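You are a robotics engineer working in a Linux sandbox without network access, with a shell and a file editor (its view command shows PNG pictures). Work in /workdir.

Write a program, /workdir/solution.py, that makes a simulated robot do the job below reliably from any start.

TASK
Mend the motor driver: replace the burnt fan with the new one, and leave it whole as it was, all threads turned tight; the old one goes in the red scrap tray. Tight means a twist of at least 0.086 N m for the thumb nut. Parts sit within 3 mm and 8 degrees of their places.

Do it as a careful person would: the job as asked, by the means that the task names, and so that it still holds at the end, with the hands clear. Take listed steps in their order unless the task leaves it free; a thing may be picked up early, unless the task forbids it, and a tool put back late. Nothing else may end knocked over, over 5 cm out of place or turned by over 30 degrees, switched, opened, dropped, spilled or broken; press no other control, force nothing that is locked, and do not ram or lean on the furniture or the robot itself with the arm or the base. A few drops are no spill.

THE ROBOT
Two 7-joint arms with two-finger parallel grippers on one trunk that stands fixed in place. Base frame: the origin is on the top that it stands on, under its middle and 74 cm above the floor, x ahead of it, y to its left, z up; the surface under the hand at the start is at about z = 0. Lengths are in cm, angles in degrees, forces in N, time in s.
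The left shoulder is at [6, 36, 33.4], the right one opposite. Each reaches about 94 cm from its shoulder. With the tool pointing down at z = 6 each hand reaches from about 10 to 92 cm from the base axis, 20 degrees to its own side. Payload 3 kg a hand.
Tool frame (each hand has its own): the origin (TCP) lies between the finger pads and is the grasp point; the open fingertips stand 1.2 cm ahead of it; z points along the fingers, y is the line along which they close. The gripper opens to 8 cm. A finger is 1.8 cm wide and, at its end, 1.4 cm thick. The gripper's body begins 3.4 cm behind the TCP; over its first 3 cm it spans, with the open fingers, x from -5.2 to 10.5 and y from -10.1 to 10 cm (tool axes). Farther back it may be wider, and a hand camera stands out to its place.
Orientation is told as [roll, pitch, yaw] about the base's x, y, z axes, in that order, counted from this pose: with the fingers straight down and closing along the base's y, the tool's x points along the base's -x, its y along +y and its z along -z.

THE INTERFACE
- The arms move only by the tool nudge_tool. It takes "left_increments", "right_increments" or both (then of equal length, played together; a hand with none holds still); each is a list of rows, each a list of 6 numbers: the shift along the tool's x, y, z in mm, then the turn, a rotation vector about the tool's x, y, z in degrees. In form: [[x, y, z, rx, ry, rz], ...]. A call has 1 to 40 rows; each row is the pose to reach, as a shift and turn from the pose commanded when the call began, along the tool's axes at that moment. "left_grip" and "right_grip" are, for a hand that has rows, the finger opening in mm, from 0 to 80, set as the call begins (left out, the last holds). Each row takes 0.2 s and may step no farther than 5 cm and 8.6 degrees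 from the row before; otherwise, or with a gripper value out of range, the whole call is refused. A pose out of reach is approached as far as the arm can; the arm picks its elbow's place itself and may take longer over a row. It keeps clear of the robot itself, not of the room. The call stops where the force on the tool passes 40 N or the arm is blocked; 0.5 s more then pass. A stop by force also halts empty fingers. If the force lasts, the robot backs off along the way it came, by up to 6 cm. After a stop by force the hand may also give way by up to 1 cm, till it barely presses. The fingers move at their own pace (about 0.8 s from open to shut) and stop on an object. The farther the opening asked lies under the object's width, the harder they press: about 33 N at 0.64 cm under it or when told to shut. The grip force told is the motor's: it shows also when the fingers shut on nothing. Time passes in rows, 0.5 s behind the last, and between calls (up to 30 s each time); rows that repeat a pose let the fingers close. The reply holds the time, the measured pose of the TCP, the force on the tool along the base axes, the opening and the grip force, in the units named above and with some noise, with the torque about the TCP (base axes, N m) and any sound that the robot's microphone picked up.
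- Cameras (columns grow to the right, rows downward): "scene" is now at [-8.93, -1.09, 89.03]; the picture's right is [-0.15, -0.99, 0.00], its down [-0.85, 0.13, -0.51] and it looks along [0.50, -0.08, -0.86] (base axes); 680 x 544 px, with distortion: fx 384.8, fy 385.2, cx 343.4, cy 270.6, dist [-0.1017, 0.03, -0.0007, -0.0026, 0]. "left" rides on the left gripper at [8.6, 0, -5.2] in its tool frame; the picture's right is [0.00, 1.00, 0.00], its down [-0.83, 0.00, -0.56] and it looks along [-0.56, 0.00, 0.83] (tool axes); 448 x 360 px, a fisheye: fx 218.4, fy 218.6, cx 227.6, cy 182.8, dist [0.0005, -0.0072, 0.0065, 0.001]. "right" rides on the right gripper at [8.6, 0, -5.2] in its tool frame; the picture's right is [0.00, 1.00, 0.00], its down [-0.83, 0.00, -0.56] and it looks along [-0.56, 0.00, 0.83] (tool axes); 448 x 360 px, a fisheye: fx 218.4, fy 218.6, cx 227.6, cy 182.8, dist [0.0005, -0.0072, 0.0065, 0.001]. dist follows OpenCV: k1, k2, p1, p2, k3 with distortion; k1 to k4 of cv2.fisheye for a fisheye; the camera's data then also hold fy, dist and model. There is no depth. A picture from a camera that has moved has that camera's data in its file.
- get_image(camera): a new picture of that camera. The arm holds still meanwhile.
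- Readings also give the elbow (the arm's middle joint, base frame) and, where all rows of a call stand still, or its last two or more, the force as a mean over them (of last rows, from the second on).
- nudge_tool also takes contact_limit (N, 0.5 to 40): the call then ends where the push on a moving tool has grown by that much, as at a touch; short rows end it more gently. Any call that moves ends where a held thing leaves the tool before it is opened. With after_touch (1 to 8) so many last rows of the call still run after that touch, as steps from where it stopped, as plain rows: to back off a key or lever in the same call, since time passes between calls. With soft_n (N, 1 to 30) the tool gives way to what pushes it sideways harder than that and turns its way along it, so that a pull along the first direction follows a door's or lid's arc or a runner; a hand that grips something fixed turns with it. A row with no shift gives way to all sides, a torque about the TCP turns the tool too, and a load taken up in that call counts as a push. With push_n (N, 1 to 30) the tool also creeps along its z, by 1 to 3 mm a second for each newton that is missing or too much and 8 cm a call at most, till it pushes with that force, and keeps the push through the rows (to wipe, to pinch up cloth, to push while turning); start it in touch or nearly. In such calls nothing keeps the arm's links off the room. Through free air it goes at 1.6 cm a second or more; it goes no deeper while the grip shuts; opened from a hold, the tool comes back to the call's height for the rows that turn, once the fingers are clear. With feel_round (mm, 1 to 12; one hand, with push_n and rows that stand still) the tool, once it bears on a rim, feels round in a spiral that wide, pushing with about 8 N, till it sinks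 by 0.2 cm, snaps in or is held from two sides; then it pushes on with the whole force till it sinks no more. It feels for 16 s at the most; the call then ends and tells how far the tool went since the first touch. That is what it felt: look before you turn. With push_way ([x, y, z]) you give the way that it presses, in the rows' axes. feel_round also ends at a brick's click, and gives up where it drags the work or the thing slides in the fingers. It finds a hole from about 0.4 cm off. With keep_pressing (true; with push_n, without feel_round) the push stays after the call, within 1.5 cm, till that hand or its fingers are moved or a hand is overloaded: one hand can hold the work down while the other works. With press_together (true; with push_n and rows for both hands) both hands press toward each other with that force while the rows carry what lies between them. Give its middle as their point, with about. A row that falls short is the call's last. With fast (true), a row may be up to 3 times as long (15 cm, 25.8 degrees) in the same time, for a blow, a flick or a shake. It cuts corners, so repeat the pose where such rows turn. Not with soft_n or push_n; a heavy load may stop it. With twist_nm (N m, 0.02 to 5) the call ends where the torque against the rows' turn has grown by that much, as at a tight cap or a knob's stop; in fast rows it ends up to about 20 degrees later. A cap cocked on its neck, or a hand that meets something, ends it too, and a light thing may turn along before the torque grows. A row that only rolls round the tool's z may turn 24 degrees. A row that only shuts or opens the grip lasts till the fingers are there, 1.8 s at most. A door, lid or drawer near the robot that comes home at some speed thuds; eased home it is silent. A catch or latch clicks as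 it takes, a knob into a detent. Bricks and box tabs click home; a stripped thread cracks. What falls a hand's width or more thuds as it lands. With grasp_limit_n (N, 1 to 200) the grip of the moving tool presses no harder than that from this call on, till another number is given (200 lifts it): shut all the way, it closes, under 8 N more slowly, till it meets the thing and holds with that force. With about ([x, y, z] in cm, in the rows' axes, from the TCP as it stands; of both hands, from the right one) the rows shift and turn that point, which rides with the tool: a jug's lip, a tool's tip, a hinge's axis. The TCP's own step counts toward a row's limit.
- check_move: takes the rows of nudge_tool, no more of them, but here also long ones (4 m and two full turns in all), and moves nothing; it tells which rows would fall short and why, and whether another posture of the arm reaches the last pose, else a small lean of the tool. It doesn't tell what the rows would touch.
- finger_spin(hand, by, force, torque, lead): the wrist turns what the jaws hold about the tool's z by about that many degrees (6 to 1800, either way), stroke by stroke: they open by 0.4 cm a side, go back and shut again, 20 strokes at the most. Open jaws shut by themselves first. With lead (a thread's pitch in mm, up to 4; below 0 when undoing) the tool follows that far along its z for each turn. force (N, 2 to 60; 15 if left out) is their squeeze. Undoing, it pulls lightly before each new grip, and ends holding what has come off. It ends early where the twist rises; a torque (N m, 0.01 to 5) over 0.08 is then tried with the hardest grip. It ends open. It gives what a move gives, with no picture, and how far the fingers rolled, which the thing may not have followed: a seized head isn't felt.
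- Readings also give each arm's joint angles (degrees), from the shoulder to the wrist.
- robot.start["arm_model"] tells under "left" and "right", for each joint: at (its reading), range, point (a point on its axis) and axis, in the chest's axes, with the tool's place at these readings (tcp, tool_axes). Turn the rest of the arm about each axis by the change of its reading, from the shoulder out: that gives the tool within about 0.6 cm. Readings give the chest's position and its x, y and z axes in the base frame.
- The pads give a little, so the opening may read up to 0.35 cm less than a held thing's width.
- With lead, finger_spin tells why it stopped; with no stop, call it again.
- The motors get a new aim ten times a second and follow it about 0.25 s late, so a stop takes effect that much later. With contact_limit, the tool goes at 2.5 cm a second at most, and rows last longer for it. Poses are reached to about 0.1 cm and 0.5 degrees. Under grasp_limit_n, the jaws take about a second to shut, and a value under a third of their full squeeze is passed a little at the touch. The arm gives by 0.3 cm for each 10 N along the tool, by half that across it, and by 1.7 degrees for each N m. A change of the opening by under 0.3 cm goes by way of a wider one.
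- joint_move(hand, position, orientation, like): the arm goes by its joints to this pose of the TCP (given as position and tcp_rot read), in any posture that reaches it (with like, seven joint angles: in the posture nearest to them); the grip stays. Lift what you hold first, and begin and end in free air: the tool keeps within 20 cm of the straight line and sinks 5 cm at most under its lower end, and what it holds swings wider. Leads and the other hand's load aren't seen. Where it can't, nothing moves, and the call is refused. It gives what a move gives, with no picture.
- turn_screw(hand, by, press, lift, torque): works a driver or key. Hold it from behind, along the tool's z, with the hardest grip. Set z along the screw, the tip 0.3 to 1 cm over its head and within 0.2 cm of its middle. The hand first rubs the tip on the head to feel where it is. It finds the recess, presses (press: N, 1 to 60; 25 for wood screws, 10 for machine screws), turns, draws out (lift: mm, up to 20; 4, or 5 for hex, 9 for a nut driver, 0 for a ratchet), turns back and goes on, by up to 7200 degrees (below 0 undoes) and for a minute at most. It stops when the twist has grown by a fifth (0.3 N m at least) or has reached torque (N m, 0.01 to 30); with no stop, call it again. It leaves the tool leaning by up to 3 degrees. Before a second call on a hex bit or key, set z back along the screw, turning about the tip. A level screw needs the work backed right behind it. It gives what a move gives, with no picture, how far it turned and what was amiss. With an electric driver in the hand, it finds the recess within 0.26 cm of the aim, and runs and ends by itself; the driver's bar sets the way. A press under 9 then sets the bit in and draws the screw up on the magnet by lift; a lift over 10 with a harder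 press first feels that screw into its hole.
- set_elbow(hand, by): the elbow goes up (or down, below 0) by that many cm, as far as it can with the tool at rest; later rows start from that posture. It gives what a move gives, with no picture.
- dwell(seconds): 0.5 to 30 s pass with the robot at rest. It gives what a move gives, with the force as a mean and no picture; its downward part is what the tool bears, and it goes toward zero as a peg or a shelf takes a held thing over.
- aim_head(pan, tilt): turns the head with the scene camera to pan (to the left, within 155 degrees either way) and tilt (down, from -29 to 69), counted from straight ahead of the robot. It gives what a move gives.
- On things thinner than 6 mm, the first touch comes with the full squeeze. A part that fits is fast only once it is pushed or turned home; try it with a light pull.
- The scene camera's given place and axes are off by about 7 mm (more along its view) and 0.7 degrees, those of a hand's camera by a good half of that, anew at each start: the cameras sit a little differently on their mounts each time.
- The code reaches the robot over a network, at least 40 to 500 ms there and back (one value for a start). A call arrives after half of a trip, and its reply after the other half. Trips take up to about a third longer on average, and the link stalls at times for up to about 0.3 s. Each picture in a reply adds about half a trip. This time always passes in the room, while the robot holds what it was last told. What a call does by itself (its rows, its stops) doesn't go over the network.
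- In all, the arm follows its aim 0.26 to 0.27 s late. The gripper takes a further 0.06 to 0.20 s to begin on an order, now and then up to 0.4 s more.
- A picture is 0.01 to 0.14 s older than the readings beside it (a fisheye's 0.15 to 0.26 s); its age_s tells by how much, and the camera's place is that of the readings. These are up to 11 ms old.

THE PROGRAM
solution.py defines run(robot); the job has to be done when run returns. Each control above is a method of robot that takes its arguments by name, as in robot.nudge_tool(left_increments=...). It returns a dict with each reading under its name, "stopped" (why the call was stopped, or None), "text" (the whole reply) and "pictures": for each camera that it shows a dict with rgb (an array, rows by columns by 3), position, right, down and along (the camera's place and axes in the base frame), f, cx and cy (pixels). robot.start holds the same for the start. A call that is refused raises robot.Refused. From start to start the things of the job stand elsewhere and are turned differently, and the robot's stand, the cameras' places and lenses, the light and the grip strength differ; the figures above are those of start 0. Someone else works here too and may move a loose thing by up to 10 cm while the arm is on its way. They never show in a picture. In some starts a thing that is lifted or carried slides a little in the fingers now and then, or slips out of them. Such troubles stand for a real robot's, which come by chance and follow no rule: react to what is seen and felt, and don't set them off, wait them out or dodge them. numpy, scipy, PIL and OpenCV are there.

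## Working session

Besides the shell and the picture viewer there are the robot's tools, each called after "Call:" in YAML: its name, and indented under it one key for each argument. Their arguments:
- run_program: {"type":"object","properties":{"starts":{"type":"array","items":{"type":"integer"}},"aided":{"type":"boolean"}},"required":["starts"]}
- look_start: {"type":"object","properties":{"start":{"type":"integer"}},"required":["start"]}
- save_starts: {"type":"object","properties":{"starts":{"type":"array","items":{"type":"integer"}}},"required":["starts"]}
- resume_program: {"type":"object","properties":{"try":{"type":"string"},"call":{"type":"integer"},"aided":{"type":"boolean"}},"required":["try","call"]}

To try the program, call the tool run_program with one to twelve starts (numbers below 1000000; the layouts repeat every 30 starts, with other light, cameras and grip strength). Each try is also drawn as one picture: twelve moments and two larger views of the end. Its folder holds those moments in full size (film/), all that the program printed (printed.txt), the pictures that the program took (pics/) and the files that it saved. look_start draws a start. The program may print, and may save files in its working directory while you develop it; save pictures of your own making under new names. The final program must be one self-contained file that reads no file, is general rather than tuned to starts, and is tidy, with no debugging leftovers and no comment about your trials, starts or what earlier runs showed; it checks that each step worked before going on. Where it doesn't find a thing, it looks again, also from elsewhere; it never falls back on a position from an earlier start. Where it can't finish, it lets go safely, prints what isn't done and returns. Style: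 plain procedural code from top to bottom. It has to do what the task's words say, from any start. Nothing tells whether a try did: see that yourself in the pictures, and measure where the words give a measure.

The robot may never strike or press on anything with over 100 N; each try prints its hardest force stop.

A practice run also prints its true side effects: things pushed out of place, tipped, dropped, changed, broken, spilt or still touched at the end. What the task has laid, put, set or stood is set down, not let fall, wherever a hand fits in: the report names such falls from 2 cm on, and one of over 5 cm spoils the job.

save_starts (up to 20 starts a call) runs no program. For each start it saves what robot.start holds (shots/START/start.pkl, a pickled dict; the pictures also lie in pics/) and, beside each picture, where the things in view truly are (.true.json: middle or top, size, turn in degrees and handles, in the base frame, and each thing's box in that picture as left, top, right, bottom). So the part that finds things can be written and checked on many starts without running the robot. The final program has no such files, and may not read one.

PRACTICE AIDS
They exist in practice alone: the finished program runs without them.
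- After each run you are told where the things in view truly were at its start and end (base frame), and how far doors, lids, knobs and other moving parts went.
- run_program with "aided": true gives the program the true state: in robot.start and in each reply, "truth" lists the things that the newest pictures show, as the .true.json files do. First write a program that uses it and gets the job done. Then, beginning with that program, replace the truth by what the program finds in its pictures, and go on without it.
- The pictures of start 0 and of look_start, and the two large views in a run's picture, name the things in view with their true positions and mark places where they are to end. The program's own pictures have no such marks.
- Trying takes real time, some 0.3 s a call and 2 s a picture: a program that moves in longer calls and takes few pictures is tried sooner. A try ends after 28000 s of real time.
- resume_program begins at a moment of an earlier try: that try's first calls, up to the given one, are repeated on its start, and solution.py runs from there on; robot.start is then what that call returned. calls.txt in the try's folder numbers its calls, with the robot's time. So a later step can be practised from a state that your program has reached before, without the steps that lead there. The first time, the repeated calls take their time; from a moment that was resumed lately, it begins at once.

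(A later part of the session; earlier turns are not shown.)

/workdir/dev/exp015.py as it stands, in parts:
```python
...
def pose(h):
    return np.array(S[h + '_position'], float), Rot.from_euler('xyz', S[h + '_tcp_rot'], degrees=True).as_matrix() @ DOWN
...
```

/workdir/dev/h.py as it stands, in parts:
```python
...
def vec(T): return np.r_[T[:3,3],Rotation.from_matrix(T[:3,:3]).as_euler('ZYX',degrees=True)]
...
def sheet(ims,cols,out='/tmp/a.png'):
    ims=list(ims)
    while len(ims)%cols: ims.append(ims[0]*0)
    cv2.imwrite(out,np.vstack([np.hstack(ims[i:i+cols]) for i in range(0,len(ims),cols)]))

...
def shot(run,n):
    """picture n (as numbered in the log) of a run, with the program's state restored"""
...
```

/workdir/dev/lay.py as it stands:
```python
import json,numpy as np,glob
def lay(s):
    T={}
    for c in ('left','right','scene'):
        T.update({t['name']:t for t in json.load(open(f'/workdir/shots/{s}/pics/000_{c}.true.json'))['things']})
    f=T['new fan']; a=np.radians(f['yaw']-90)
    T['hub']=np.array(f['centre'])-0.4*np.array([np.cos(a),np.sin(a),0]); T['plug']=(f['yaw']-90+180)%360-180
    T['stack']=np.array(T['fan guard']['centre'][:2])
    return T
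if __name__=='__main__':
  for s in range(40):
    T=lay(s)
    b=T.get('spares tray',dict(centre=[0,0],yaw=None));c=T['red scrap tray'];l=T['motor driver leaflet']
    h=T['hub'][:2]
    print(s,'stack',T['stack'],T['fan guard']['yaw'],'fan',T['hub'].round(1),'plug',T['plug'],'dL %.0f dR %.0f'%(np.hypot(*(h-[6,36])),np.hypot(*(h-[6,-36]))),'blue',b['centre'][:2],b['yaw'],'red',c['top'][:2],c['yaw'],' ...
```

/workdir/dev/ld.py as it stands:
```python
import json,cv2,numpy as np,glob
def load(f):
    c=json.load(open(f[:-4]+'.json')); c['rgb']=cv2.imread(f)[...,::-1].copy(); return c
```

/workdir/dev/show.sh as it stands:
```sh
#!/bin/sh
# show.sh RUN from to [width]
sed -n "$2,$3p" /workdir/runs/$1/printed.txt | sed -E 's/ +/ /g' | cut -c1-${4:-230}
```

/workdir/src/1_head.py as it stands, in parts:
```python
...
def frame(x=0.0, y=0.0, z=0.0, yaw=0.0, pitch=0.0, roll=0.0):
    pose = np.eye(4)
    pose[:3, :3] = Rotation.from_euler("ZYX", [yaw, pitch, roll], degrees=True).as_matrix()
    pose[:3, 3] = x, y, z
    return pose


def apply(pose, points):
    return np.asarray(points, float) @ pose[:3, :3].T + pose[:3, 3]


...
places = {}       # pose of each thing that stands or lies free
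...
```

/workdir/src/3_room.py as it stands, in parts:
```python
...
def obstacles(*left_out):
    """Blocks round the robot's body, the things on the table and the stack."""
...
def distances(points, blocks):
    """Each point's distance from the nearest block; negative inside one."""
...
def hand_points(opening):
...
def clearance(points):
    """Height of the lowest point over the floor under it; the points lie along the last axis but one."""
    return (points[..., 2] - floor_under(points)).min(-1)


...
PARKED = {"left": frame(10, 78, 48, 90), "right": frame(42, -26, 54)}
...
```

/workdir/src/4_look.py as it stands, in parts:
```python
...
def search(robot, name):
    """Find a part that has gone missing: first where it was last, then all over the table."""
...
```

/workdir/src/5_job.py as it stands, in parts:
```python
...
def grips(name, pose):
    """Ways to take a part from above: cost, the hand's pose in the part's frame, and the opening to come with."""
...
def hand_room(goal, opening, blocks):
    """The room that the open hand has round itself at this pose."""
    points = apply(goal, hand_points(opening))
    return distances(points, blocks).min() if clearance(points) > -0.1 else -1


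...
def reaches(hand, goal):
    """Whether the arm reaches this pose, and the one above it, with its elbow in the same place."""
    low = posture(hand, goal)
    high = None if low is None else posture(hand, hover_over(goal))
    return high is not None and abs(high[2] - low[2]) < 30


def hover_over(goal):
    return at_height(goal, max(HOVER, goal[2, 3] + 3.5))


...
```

```bash
cd /workdir/dev && cat > v.py <<'EOF'
from h import *
import re
def last_pic(run,line):
    L=open(f'/workdir/runs/{run}/printed.txt').read().split('\n')[:line]
    return int([m[1] for l in L if (m:=re.search(r' picture (\d+) ',l))][-1])
ims=[]
for run,line in (('031_start2',132),('031_start2',644),('031_start13',362),('031_start24',745),('031_start28',472),('031_start5',655)):
    n=last_pic(run,line)
    for k in ((n-3,n) if line not in (472,655) else (n-3,n-1)):
        pic=shot(run,k); im=pic['rgb'][...,::-1].copy(); cv2.putText(im,f'{run[4:]} {k}',(5,15),0,0.5,(0,255,255)); ims.append(im)
sheet(ims,4)
EOF
python3 v.py
```

```text
(no output)
```

View /tmp/a.png

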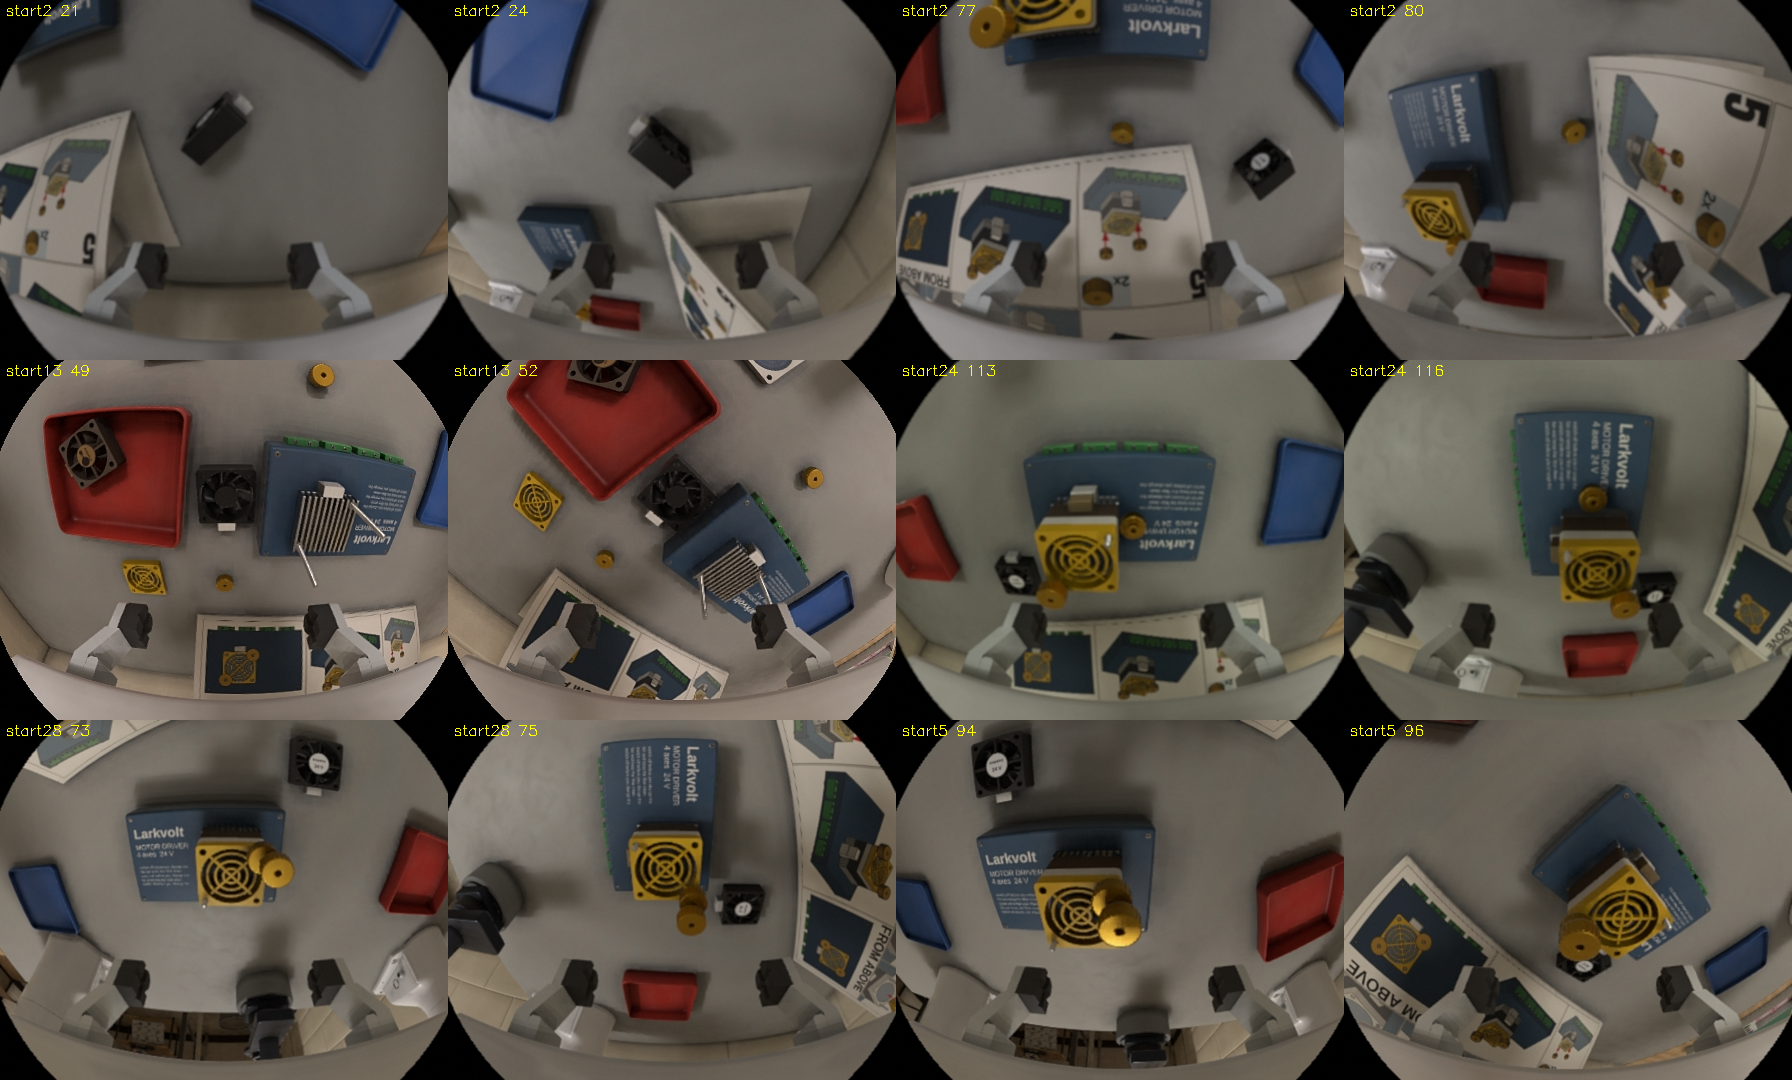

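```bash
cd /workdir && dev/show.sh 031_start2 84 131 200 | grep -v "is_seated\|set_grip"; echo; dev/show.sh 031_start2 282 300 260; echo; dev/show.sh 031_start5 798 816 260
```

```text
 172 glide left [16.26,-13.66,4.6,-30.73,-20.0,0.0] -> True at [16.33,-13.67,4.66,-30.8,-20.1,0.2] j3 -9 gap 6.19 F[-0.6, -0.4, 0.3] T-0.01 
 176 settle left [16.26,-13.66,4.1,-30.73,-20.0,0.0] -> None at [16.23,-13.65,4.24,-30.8,-20.1,0.2] j3 -10 gap 6.19 F[-0.5, 0.5, 0.7] T0.02 
 178 glide left [16.26,-13.66,1.8,-30.73,-20.0,0.0] 0.30 4 -> True at [16.28,-13.62,1.86,-30.6,-20.0,-0.3] j3 -12 gap 6.19 F[0.6, -0.5, 0.5] T0.0 
 179 take_hold left new fan [18.19,-14.8,2.14,-120.73,0.0,-180.0] [0.0,2.24,0.34,-90.0,20.0,-180.0] -> None [2.19,0.0,-0.51,-90.0,0.0,159.9]
 184 glide left [16.29,-13.63,13.0,-30.6,-20.1,-0.3] touch=12 -> True at [16.25,-13.69,12.88,-30.6,-20.1,-0.3] j3 -1 gap 4.96 F[-0.1, 0.0, -1.2] T-0.02 
 184 > put_down 
 184 resting_place new fan -> [46.69,10.7,2.46,-44.64,-0.0,80.0] 
 184 route [[34, 16, 16, 45], [47, 11, 13, 45]] cpu 4.2 
 199 travelled left [46.78,10.79,13.0,45.36,79.9,-0.0] -> True at [46.8,10.75,13.03,45.2,79.8,-0.3] j3 1 gap 4.96 F[-0.6, 0.0, -0.1] T0.0 
 199 can_glide left [46.78,10.79,4.7,45.36,79.9,-0.0] -> True at [46.8,10.75,13.03,45.2,79.8,-0.3] j3 1 gap 4.96 F[-0.6, 0.0, -0.1] T0.0 
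 200 picture 19 left new fan (45.6, 10.1, 11.1) y-131.0 t80
 200 follow_slide pic -> None [2.19,0.0,-0.51,-90.0,0.0,159.9]
 200 is_bare pic [46.69,10.7,2.46,-44.64,-0.0,80.0] -> True 
 203 glide left [46.78,10.79,6.7,45.36,79.9,-0.0] touch=4 -> True at [46.8,10.84,6.71,44.9,80.3,-0.5] j3 1 gap 4.96 F[0.3, -0.6, 0.6] T-0.01 
 204 picture 20 left new fan (45.7, 10.2, 4.8) y-131.0 t80
 204 follow_slide pic -> None [2.19,0.0,-0.51,-90.0,0.0,159.9]
 206 glide left [46.78,10.79,5.2,45.36,79.9,-0.0] touch=4 -> True at [46.83,10.69,5.16,45.6,79.8,0.3] j3 1 gap 4.96 F[0.1, 0.1, -0.7] T-0.02 
 208 glide left [46.78,10.79,4.1,45.36,79.9,-0.0] 0.08 2.50 -> False at [46.77,10.8,4.61,45.9,79.8,0.6] j3 1 gap 4.96 F[-0.4, -0.5, -0.4] T0.01 stopped in row 9 (left hand): the force on the tool chan
 213 rise left 13.00 -> None at [46.62,10.83,12.95,45.9,79.8,0.6] j3 2 gap 6.02 F[0.8, 0.3, 0.1] T0.01 
 213 > pick_up new fan
 213 > search new fan
 213 > examine new fan 11
 213 route [[47, 11, 19, 46], [48, 11, 25, 0], [48, 11, 14, 0]] cpu 1.4 
 219 travelled left [48.18,10.72,14.0,0.0,0.0,0.0] -> True at [48.16,10.69,14.03,0.0,0.0,-0.2] j3 3 gap 6.02 F[0.1, -0.3, -0.1] T0.01 
 220 picture 21 left new fan (45.3, 9.9, 2.5) y-71.0 t90
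 220 route [[24, 0, 16, 180], [45, 11, 14, 180]] cpu 1.5 
 228 travelled left [45.18,10.72,14.0,180.0,0.0,0.0] -> True at [45.17,10.75,13.96,-179.9,0.0,-0.1] j3 1 gap 6.02 F[-0.2, 0.2, -0.2] T-0.01 
 229 picture 22 left 
 229 route [[34, 16, 16, -180], [47, 12, 14, 90]] cpu 2.7 
 240 travelled left [46.68,12.22,14.0,90.0,0.0,0.0] -> True at [46.67,12.23,14.02,89.9,-0.1,0.1] j3 -54 gap 6.02 F[0.2, -0.1, 0.6] T-0.02 
 241 picture 23 left 
 241 route [[34, 16, 16, -90], [47, 9, 14, -90]] cpu 1.8 
 249 travelled left [46.68,9.22,14.0,-90.0,0.0,0.0] -> True at [46.69,9.2,14.01,-90.1,0.0,-0.1] j3 -2 gap 6.02 F[-0.2, 0.5, 0.1] T0.01 
 250 picture 24 left 
 250 fallen_pose (pic pic pic pic) new fan 11 -> ([44.83,8.9,2.52,-65.77,88.72,-109.79] 0.68) 
 250 fallen_pose (pic pic pic pic) new fan 1.50 -> ([44.88,8.8,2.55,132.48,88.42,87.42] 0.70) 
 250 fallen_pose (pic pic pic pic) new fan 1.50 -> ([44.88,8.82,2.49,-99.76,89.18,-144.22] 0.69) 
 250 settled (pic pic pic pic) new fan [44.88,8.8,2.55,132.48,88.42,87.42] -> [46.3,10.21,2.56,-44.94,1.58,90.07] 
 250 examine new fan 11 -> True 
 250 is_on_studs new fan -> False 
 250 ! best_grip new fan () no hand reaches the new fan
 250 ! pick_up new fan no hand reaches the new fan

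 661 fallen_pose (pic pic pic pic) near nut 1.50 -> ([12.88,6.06,1.47,-126.33,-0.19,-174.79] 0.74) 
 661 settled (pic pic pic pic) near nut [12.88,6.06,1.47,-126.33,-0.19,-174.79] -> [12.93,6.02,1.47,180.0,0.0,180.0] 
 661 examine near nut 11 -> True 
 661 is_on_studs near nut -> False 
 661 best_grip near nut () -> (left [-0.03,0.12,-0.02,-75.0,35.0,-180.0] 3.20) 
 682 travelled left [12.96,6.14,13.0,-105.0,-35.0,0.0] -> True at [12.96,6.15,13.01,-104.7,-35.0,-0.3] j3 5 gap 1.21 F[0.0, 0.9, 0.7] T0.01 
 683 set_grip left 3.20 -> None at [12.95,6.15,13.0,-104.7,-34.9,-0.3] j3 5 gap 3.21 F[-0.3, 0.2, 0.2] T-0.01 
 684 picture 46 left 
 684 best_grip near nut () -> (left [-0.03,0.12,-0.02,-75.0,35.0,-180.0] 3.20) 
 684 can_glide left [12.96,6.14,1.49,-105.0,-35.0,0.0] -> True at [12.95,6.15,13.0,-104.7,-35.0,-0.3] j3 5 gap 3.21 F[-0.3, 0.2, -0.8] T-0.02 
 694 settle left [12.96,6.14,13.0,-105.0,-35.0,0.0] -> None at [12.95,6.15,13.0,-104.7,-34.9,-0.3] j3 5 gap 3.21 F[-0.1, -0.4, -0.5] T-0.02 
 699 glide left [12.96,6.14,3.69,-105.0,-35.0,0.0] -> True at [12.98,6.11,3.68,-105.1,-35.1,0.4] j3 4 gap 3.21 F[0.8, -0.6, 0.0] T-0.02 
 703 settle left [12.96,6.14,3.19,-105.0,-35.0,0.0] -> None at [12.92,6.14,3.31,-104.8,-35.0,-0.2] j3 4 gap 3.21 F[-0.5, 1.0, -0.2] T-0.06 
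 706 glide left [12.96,6.14,1.49,-105.0,-35.0,0.0] 0.30 4 -> False at [13.1,6.21,1.53,-104.9,-35.0,0.0] j3 3 gap 3.21 F[0.0, 0.2, -0.8] T-0.02 stops so far: 1, the hardest at 40 N / stopped in row 7 (left hand): the force on the tool passed its limit at 40 N (
 707 set_grip left 0 -> None at [13.1,6.2,1.54,-104.9,-35.0,0.0] j3 3 gap 1.91 F[1.6, 0.2, 1.1] T0.0 stops so far: 1, the hardest at 40 N
 707 take_hold left near nut [12.93,6.02,1.47,180.0,0.0,180.0] [-0.03,0.12,-0.02,-75.0,35.0,-180.0] -> None [0.14,0.0,-0.18,180.0,-35.0,-180.0]
 712 glide left [13.1,6.2,13.0,-104.9,-35.0,0.0] touch=12 -> True at [13.21,6.08,13.03,-104.9,-34.9,0.0] j3 7 gap 1.91 F[0.1, -0.3, -1.1] T0.02 stops so far: 1, the hardest at 40 N
 712 > put_down 
 712 resting_place near nut -> [16.7,6.0,1.37,-179.66,-88.0,-180.0] 

 1698 route [[33, 9, 15, 92], [33, 9, 13, 92]] cpu 0.9 
 1703 travelled right [32.55,8.54,13.0,92.13,0.0,-0.0] -> True at [32.56,8.54,13.02,91.9,-0.1,0.2] j3 0 gap 7.98 F[-0.7, 0.4, 0.7] T0.01 
 1704 picture 119 right 
 1708 travelled right [32.62,6.55,13.0,-177.87,0.0,0.0] -> True at [32.61,6.55,12.97,-177.7,0.0,0.0] j3 4 gap 7.98 F[-0.5, 0.4, -0.6] T0.05 
 1709 picture 120 right 
 1711 travelled right [28.03,6.37,14.0,-177.87,0.0,0.0] -> True at [28.0,6.39,13.96,-177.9,0.1,0.0] j3 6 gap 7.98 F[0.1, 0.2, -0.4] T-0.02 
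 1712 picture 121 right 
 1717 travelled right [37.22,6.72,14.0,2.13,-0.0,-0.0] -> True at [37.22,6.74,14.01,2.1,0.1,0.1] j3 -0 gap 7.98 F[-0.7, 0.3, 0.2] T0.01 
 1718 picture 122 right 
 1720 travelled right [36.71,9.13,13.0,2.04,-0.0,-0.0] -> True at [36.76,9.13,13.04,2.2,0.1,0.0] j3 0 gap 7.98 F[0.6, -0.3, 0.0] T0.01 
 1721 picture 123 right 
 1721 calibrate right -> [32.22,5.97,0.0,2.04,-0.0,-0.0] 
 1721 route [[37, 9, 15, 2], [30, 8, 14, -15]] cpu 0.8 
 1725 swing ended the right arm was stopped on its way at [33.3,7.86,12.29,-4.6,-11.4,-7.7] j3 -24 gap 7.98 F[-0.4, -0.4, 1.5] T-0.03 stops so far: 1, the hardest at 40 N / stopped (right hand): the force on the tool passed its limit at 40 N (the readings are 
 1725 ! travelled right [29.88,7.61,13.54,-15.0,-30.0,0.0] the right arm was stopped on its way
 1725 ! pick_up near nut the right arm was stopped on its way
Setback: the right arm was stopped on its way.
 1726 rise right 13.00 -> None at [33.34,7.87,12.97,-4.6,-11.3,-7.5] j3 -24 gap 7.98 F[-0.2, 0.9, 1.0] T0.02 stops so far: 1, the hardest at 40 N
 1726 > pick_up near nut
```

```bash
cd /workdir/dev && cat > v.py <<'EOF'
from h import *
import re
def state(run,line):
    L=open(f'/workdir/runs/{run}/printed.txt').read().split('\n')[:line]
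    n=int([m[1] for l in L if (m:=re.search(r' picture (\d+) ',l))][-1]); shot(run,n)
    m=[m for l in L if (m:=re.search(r'settled \(.*\) (.*) \[.* -> (\[.*\])',l))][-1]
    places[m[1]]=frame(*eval(m[2])); return m[1]
if __name__=='__main__':
  for run,line in (('031_start2',132),('031_start2',644),('031_start13',362),('031_start24',745)):
    name=state(run,line); pose=places[name]; blocks=obstacles(name); out=[]
    for cost,grip,op in grips(name,pose):
        goal=pose@grip; pts=apply(goal,hand_points(op)); d=distances(pts,blocks)
        out.append((d.min(),clearance(pts),cost,vec(goal).round(1),op,hand_points(op)[d.argmin()].round(1),goal))
    out.sort(key=lambda o:-o[0]); print(run,name,vec(pose).round(1),len(out))
    for o in out[:5]: print('  room %.2f clear %.2f cost %.1f'%o[:3],*o[3:6],[reaches(h,o[6]) for h in PARKED],'hover %.1f'%hand_room(hover_over(o[6]),o[4],blocks))
EOF
python3 v.py
```

```text
031_start2 new fan [ 46.3  10.2   2.6 -44.9   1.6  90.1] 300
  room 0.71 clear 3.95 cost 48.6 [46.2  9.9  5.6 46.2 34.9  1.9] 6.2 [  0.  -10.1   3.4] [np.True_, np.True_] hover -0.1
  room 0.71 clear 3.96 cost 49.1 [46.2  9.9  5.6 46.2 34.9  1.9] 5.6 [  0.  -10.1   3.4] [np.True_, np.True_] hover -0.1
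  room 0.71 clear 3.95 cost 55.8 [  46.2    9.9    5.6 -133.8  -34.9   -1.9] 6.2 [ 0.  10.1  3.4] [np.True_, np.True_] hover -0.1
  room 0.71 clear 3.96 cost 56.3 [  46.2    9.9    5.6 -133.8  -34.9   -1.9] 5.6 [ 0.  10.1  3.4] [np.True_, np.True_] hover -0.1
  room 0.70 clear 3.73 cost 48.2 [46.   9.8  5.4 46.2 34.9  1.9] 6.2 [  0.  -10.1   3.4] [np.True_, np.True_] hover -0.2
031_start2 near nut [42.7 -4.8  0.2 -2.9 29.4  0. ] 720
  room -0.03 clear -0.03 cost 11.6 [ 43.2  -4.8   2.  177.1  25.6   0. ] 3.2 [ 5.2  2.2 10. ] [np.True_, np.True_] hover 5.2
  room -0.03 clear -0.03 cost 12.1 [ 43.2  -4.8   2.  177.1  25.6   0. ] 2.6 [ 5.2  2.2 10. ] [np.True_, np.True_] hover 5.2
  room -0.11 clear -0.07 cost 10.4 [ 42.8  -4.6   1.8 167.6  26.2   8.1] 3.2 [-10.5  -2.2   5.5] [np.True_, np.True_] hover 5.0
  room -0.11 clear -0.03 cost 10.9 [ 42.8  -4.6   1.8 167.6  26.2   8.1] 2.6 [-10.5  -2.2   5.5] [np.True_, np.True_] hover 5.0
  room -0.14 clear -0.03 cost 15.3 [ 43.1  -4.7   2.1 168.4  31.1   8.5] 2.6 [3.2 8.8 6.5] [np.True_, np.True_] hover 5.0
031_start13 new fan [  31.1   -1.7    2.  -177.6    0.  -180. ] 162
  room -0.14 clear 1.03 cost 80.6 [ 31.2  -4.    2.8 -87.6  10.   -0. ] 6.2 [ 0.9 -3.1 -1.2] [np.True_, False] hover 7.2
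  room -0.14 clear 1.03 cost 73.4 [ 31.2  -4.    2.8  92.4 -10.    0. ] 6.2 [-0.9  3.1 -1.2] [np.True_, np.True_] hover 7.2
  room -0.16 clear 0.75 cost 77.6 [ 31.2  -4.1   2.5 -87.6  15.    0. ] 6.2 [ 0.9 -3.1 -1.2] [np.True_, np.True_] hover 7.2
  room -0.16 clear 0.75 cost 70.4 [ 31.2  -4.1   2.5  92.4 -15.    0. ] 6.2 [-0.9  3.1 -1.2] [np.True_, np.True_] hover 7.2
  room -0.18 clear 1.11 cost 83.3 [ 31.2  -3.9   2.8 -87.6   5.    0. ] 6.2 [ 0.9 -3.1 -1.2] [np.True_, False] hover 7.1
031_start24 near nut [ 26.9   9.9   5.  180.    0.  180. ] 12
  room -0.03 clear -0.03 cost 70.5 [ 26.9  10.2   4.9 -90.  -15.    0. ] 2.6 [-0.9  2.7 -1.2] [np.True_, np.True_] hover 2.5
  room -0.03 clear -0.03 cost 70.0 [ 26.9  10.2   4.9 -90.  -15.    0. ] 3.2 [-0.9  3.  -1.2] [np.True_, np.True_] hover 2.6
  room -0.03 clear -0.03 cost 73.7 [ 26.9  10.5   4.9 -90.  -10.   -0. ] 3.2 [3.2 2.5 3.4] [np.True_, np.True_] hover 2.6
  room -0.03 clear -0.03 cost 74.2 [ 26.9  10.5   4.9 -90.  -10.   -0. ] 2.6 [3.2 2.5 3.4] [np.True_, np.True_] hover 2.6
  room -0.03 clear -0.03 cost 72.2 [ 26.9  10.1   4.9 -90.  -10.   -0. ] 3.2 [3.2 2.5 3.4] [np.True_, np.True_] hover 2.5
```

```bash
cd /workdir && ls && wc -l src/*.py && cat build.sh && cat src/1_head.py
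```

```text
__pycache__
build.sh
dev
pics
runs
shots
solution.py
src
src_023
src_024
src_025
src_027
start0
  249 src/1_head.py
  210 src/2_vision.py
  323 src/3_room.py
  359 src/4_look.py
  499 src/5_job.py
 1640 total
#!/bin/sh
cd /workdir
cat src/[0-9]_*.py > solution.py
[ "$1" = final ] || cat dev/log.py >> solution.py
[ -n "$2" ] && cat "$2" >> solution.py
python3 -m py_compile solution.py && python3 -m pyflakes solution.py 2>/dev/null; wc -l solution.py
"""Replace the burnt fan of the motor driver and leave the driver whole.

Lengths are in cm and angles in degrees. Poses are 4 x 4 matrices in the base frame.
A part's pose lies in the middle of its underside; a fan's plug points along its -x.
The driver's pose lies on the table, under the middle of its fan stack.
A hand's pose lies in the TCP, with z up along the wrist and the camera on its -x side.
"""
import heapq
import itertools

import cv2
import numpy as np
from numpy.linalg import inv, norm
from scipy.spatial.transform import Rotation


class Setback(Exception):
    """A step did not work out and has to be begun again."""


# ---------------------------------------------------------------- geometry

def frame(x=0.0, y=0.0, z=0.0, yaw=0.0, pitch=0.0, roll=0.0):
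    pose = np.eye(4)
    pose[:3, :3] = Rotation.from_euler("ZYX", [yaw, pitch, roll], degrees=True).as_matrix()
    pose[:3, 3] = x, y, z
    return pose


def apply(pose, points):
    return np.asarray(points, float) @ pose[:3, :3].T + pose[:3, 3]


def raised(pose, by):
    return frame(z=by) @ pose


def at_height(pose, z):
    return raised(pose, z - pose[2, 3])


def unshifted(pose):
    return frame(*-pose[:3, 3]) @ pose


def wrapped(angle):
    return (angle + 180) % 360 - 180


def yaw_of(pose):
    return np.degrees(np.arctan2(-pose[0, 1], pose[1, 1]))


def pitch_of(pose):
    return np.degrees(np.arctan2(-pose[2, 0], pose[2, 2]))


def tilt_of(pose):
    return np.degrees(np.arccos(np.clip(pose[2, 2], -1, 1)))


def apart(a, b):
    """Level distance between two poses."""
    return norm(a[:2, 3] - b[:2, 3])


def turn_between(a, b):
    return np.degrees(Rotation.from_matrix(a[:3, :3].T @ b[:3, :3]).magnitude())


def lattice(*axes):
    return np.stack(np.meshgrid(*axes, indexing="ij"), -1).reshape(-1, len(axes)).astype(float)


def steps(half, step):
    count = int(round(half / step))
    return np.arange(-count, count + 1) * step


# ---------------------------------------------------------------- the things of the job

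STUDS = {"near nut": (-2, 2), "far nut": (2, -2)}
FANS = ("burnt fan", "new fan")
SEAT = {"burnt fan": 5.0, "new fan": 5.0, "filter": 7.0, "guard": 7.9, "near nut": 8.8, "far nut": 8.8}
HEIGHT = {"burnt fan": 2.0, "new fan": 2.0, "filter": 0.9, "guard": 0.9, "near nut": 1.4, "far nut": 1.4}
WIDTH = {name: 2.0 if name in STUDS else 5.0 for name in SEAT}
TRAYS = {"scrap tray": (6.25, 7.0, 3.0), "spares tray": (6.25, 6.25, 1.4)}   # half sizes and height
TRAY_FLOOR = 0.4
LID = 3.55
STUD_TIP = 9.6
PITCH = 0.07
SNUG, TIGHT = 0.12, 0.15   # twists in N m: where the quick turning of a nut ends, and what it must then bear

readings = {}     # the robot's latest readings
places = {}       # pose of each thing that stands or lies free
leads = {}        # for a part whose place is not known, where it was last
mounted = []      # parts that sit on the driver
held = {}         # the part that is being carried: name, hand, pose in the hand, and the places refused for it
cameras = {}      # each hand camera's pose in its hand, and the correction of the scene camera's pose
calibrated = {}   # for each calibrated hand camera, its view of the lettering on the driver's lid


def seat(name):
    return places["driver"] @ frame(*STUDS.get(name, (0, 0)), SEAT[name])


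def stack_top():
    return max((SEAT[name] + HEIGHT[name] for name in mounted if name not in STUDS), default=SEAT["new fan"])


def centre_of(name, pose):
    return apply(pose, [0, 0, HEIGHT[name] / 2])


# ---------------------------------------------------------------- what they look like
# A shape is a list of edge points: place (3), outward normal (3), the colour weights by which the
# inside exceeds the outside (3), and the depth and inset of the wall below the edge (2).

LIGHT = np.array([1, 1, 1]) / 3
YELLOW = np.array([0.5, 0.5, -1])
BLUE = np.array([-1, 0, 1])
RED = np.array([1, -1, 0])


def edge_points(xy, normals, z, colour, wall=(0, 0)):
    n = len(xy)
    return np.c_[xy, np.zeros(n) + z, normals, np.zeros(n), np.tile(np.r_[colour, wall], (n, 1))]


def circle(x, y, z, radius, count, colour, wall=(0, 0)):
    angle = (np.arange(count) + 0.5) * 2 * np.pi / count
    out = np.c_[np.cos(angle), np.sin(angle)]
    return edge_points(out * radius + [x, y], out, z, colour, wall)


def rectangle(x, y, z, half_x, half_y, count, colour, wall=(0, 0)):
    along, one = np.linspace(-0.85, 0.85, count), np.ones(count)
    xy = np.r_[np.c_[one, along], np.c_[-one, along], np.c_[along, one], np.c_[along, -one]]
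    normals = np.repeat([[1, 0], [-1, 0], [0, 1], [0, -1]], count, 0)
    return edge_points(xy * [half_x, half_y] + [x, y], normals, z, colour, wall)


def corner_holes(z, colour):
    return np.vstack([circle(x, y, z, 0.23, 12, colour) for x, y in lattice([-2, 2], [-2, 2])])


def fan_shape(label):
    return np.r_[rectangle(0, 0, 2, 2.5, 2.5, 12, -LIGHT / 0.35, (2, 0)), circle(0, 0, 2, 1.03, 36, label)]


def fan_face():
    """The opening, the holes and the four struts of a fan."""
    along = np.array([-1.9, -1.7, -1.5, 1.5, 1.7, 1.9])
    struts = [edge_points(np.c_[along, 0 * along + 0.11 * side], np.tile([0, side], (6, 1)), 2, LIGHT / 0.15)
              for side in (-1, 1)]
    crossed = [strut[:, [1, 0, 2, 4, 3, 5, 6, 7, 8, 9, 10]] for strut in struts]
    return np.vstack([circle(0, 0, 2, 2.3, 28, -LIGHT / 0.15), corner_holes(2, -LIGHT / 0.15)] + struts + crossed)


def driver_shape():
    box = rectangle(-0.82, 2.515, 3.45, 4.96, 7.44, 24, BLUE / 0.2, (3.4, 0))
    box[box[:, 3] < 0, 9] = 2.0
    return box


def leaflet_shape():
    """The foot, the sides and the dark panel of the leaflet, whose pose lies in the middle of its foot."""
    across, up = np.linspace(-20, 20, 21), np.linspace(0.4, 9.5, 12)
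    foot = edge_points(np.c_[0 * across + 0.1, across], np.tile([-1, 0], (21, 1)), 0, LIGHT / 0.25)
    sides = [edge_points(np.c_[up, 0 * up + 21 * side], np.tile([0, side], (12, 1)), 0, LIGHT / 0.25)
             for side in (-1, 1)]
    shape = np.vstack([foot, rectangle(3.4, -12.2, 0, 2.2, 6.9, 6, -LIGHT / 0.6)] + sides)
    shape[:, 2] = shape[:, 0] * 26.5 / 13.6
    return shape


SHAPES = {
    "driver": driver_shape(),
    "leaflet": leaflet_shape(),
    "scrap tray": rectangle(0, 0, 2.9, 6.25, 7, 14, RED / 0.3, (2.75, 0.45)),
    "spares tray": rectangle(0, 0, 1.3, 6.22, 6.22, 14, BLUE / 0.35, (1.25, 0.5)),
    "new fan": fan_shape(LIGHT / 0.6),
    "burnt fan": fan_shape(-BLUE / 0.25),
    "filter": np.r_[circle(0, 0, 0.9, 2.13, 56, BLUE / 0.6 - LIGHT / 0.8),
                    rectangle(0, 0, 0.9, 2.49, 2.49, 10, LIGHT / 0.3)],
    "guard": rectangle(0, 0, 0.9, 2.495, 2.495, 14, YELLOW / 0.5, (0.86, 0)),
    **dict.fromkeys(STUDS, circle(0, 0, 1.4, 0.99, 40, YELLOW / 0.35, (0.9, 0))),
}
DETAILS = {   # what only a hand's camera resolves
    "filter": corner_holes(0.9, -LIGHT / 0.35),
    "guard": np.r_[corner_holes(0.9, -LIGHT / 0.3), circle(0, 0, 0.9, 2.235, 36, -LIGHT / 0.25)],
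    **dict.fromkeys(FANS, fan_face()),
    **dict.fromkeys(STUDS, circle(0, 0, 1.4, 0.207, 12, -LIGHT / 0.2)),
}


def shape_in(pic, name):
    close = pic["model"] == "fisheye" and name in DETAILS
    return np.r_[SHAPES[name], DETAILS[name]] if close else SHAPES[name]


def stack_shape():
    """Guard and nuts as they sit on the whole driver."""
    guard = np.r_[SHAPES["guard"], DETAILS["guard"]]
    guard = guard[guard[:, 0] * guard[:, 1] > 0]
    guard[:, 2] += SEAT["guard"]
    return np.vstack([guard] + [circle(x, y, 10.2, 0.207, 16, -LIGHT / 0.25) for x, y in STUDS.values()])


# A solid shows a part in any attitude. It is a list of edge points: place (3), colour weights (3), the edge's
# direction (3) and the normals of the two faces that meet there (3 each). An edge shows where just one of them does.

def creases(shape, z, face, wall=1, slope=0):
    """Edges between the upper (face 1) or lower (face -1) side and the wall; with no wall, marks on that side."""
    out, normal = shape[:, 3:6], np.tile([0, 0, face], (len(shape), 1))
    return np.c_[shape[:, :2], np.full(len(shape), z), shape[:, 6:9],
                 np.cross(normal, out), normal, wall * out + slope * normal]


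def corners(radius, count, heights, colour):
    ring = np.vstack([circle(0, 0, z, radius, count, colour) for z in heights])
    walls = [apply(frame(yaw=side * 180 / count), ring[:, 3:6]) for side in (-1, 1)]
    return np.c_[ring[:, :3], ring[:, 6:9], np.cross(*walls), walls[0], walls[1]]


def slab(rim, low, high, marks):
    return np.r_[creases(rim, high, 1), creases(rim, low, -1), creases(marks, high, 1, 0), creases(marks, 0, -1, 0)]


def square_solid(height, colour, marks):
    return np.r_[slab(rectangle(0, 0, 0, 2.5, 2.5, 5, colour), 0, height, marks),
                 corners(3.49, 4, np.arange(0.45, height, 1.1), colour)]


def nut_solid():
    brass = YELLOW / 0.3
    return np.r_[slab(circle(0, 0, 0, 1, 14, brass), 0.5, 1.4, circle(0, 0, 0, 0.2, 10, -YELLOW / 0.2)),
                 corners(1, 14, (0.65, 0.95, 1.25), brass), creases(circle(0, 0, 0, 0.5, 10, brass), 0, -1, 1, 1)]


SOLIDS = {
    "guard": square_solid(0.9, YELLOW / 0.4, circle(0, 0, 0, 2.235, 8, -YELLOW / 0.25)),
    "filter": square_solid(0.9, LIGHT / 0.25, circle(0, 0, 0, 2.13, 16, BLUE / 0.5 - LIGHT / 0.6)),
    **dict.fromkeys(FANS, square_solid(2, -LIGHT / 0.3, np.r_[circle(0, 0, 0, 1.03, 8, LIGHT / 0.08),
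                                                              circle(0, 0, 0, 2.3, 8, -LIGHT / 0.1)])),
    **dict.fromkeys(STUDS, nut_solid()),
}
```

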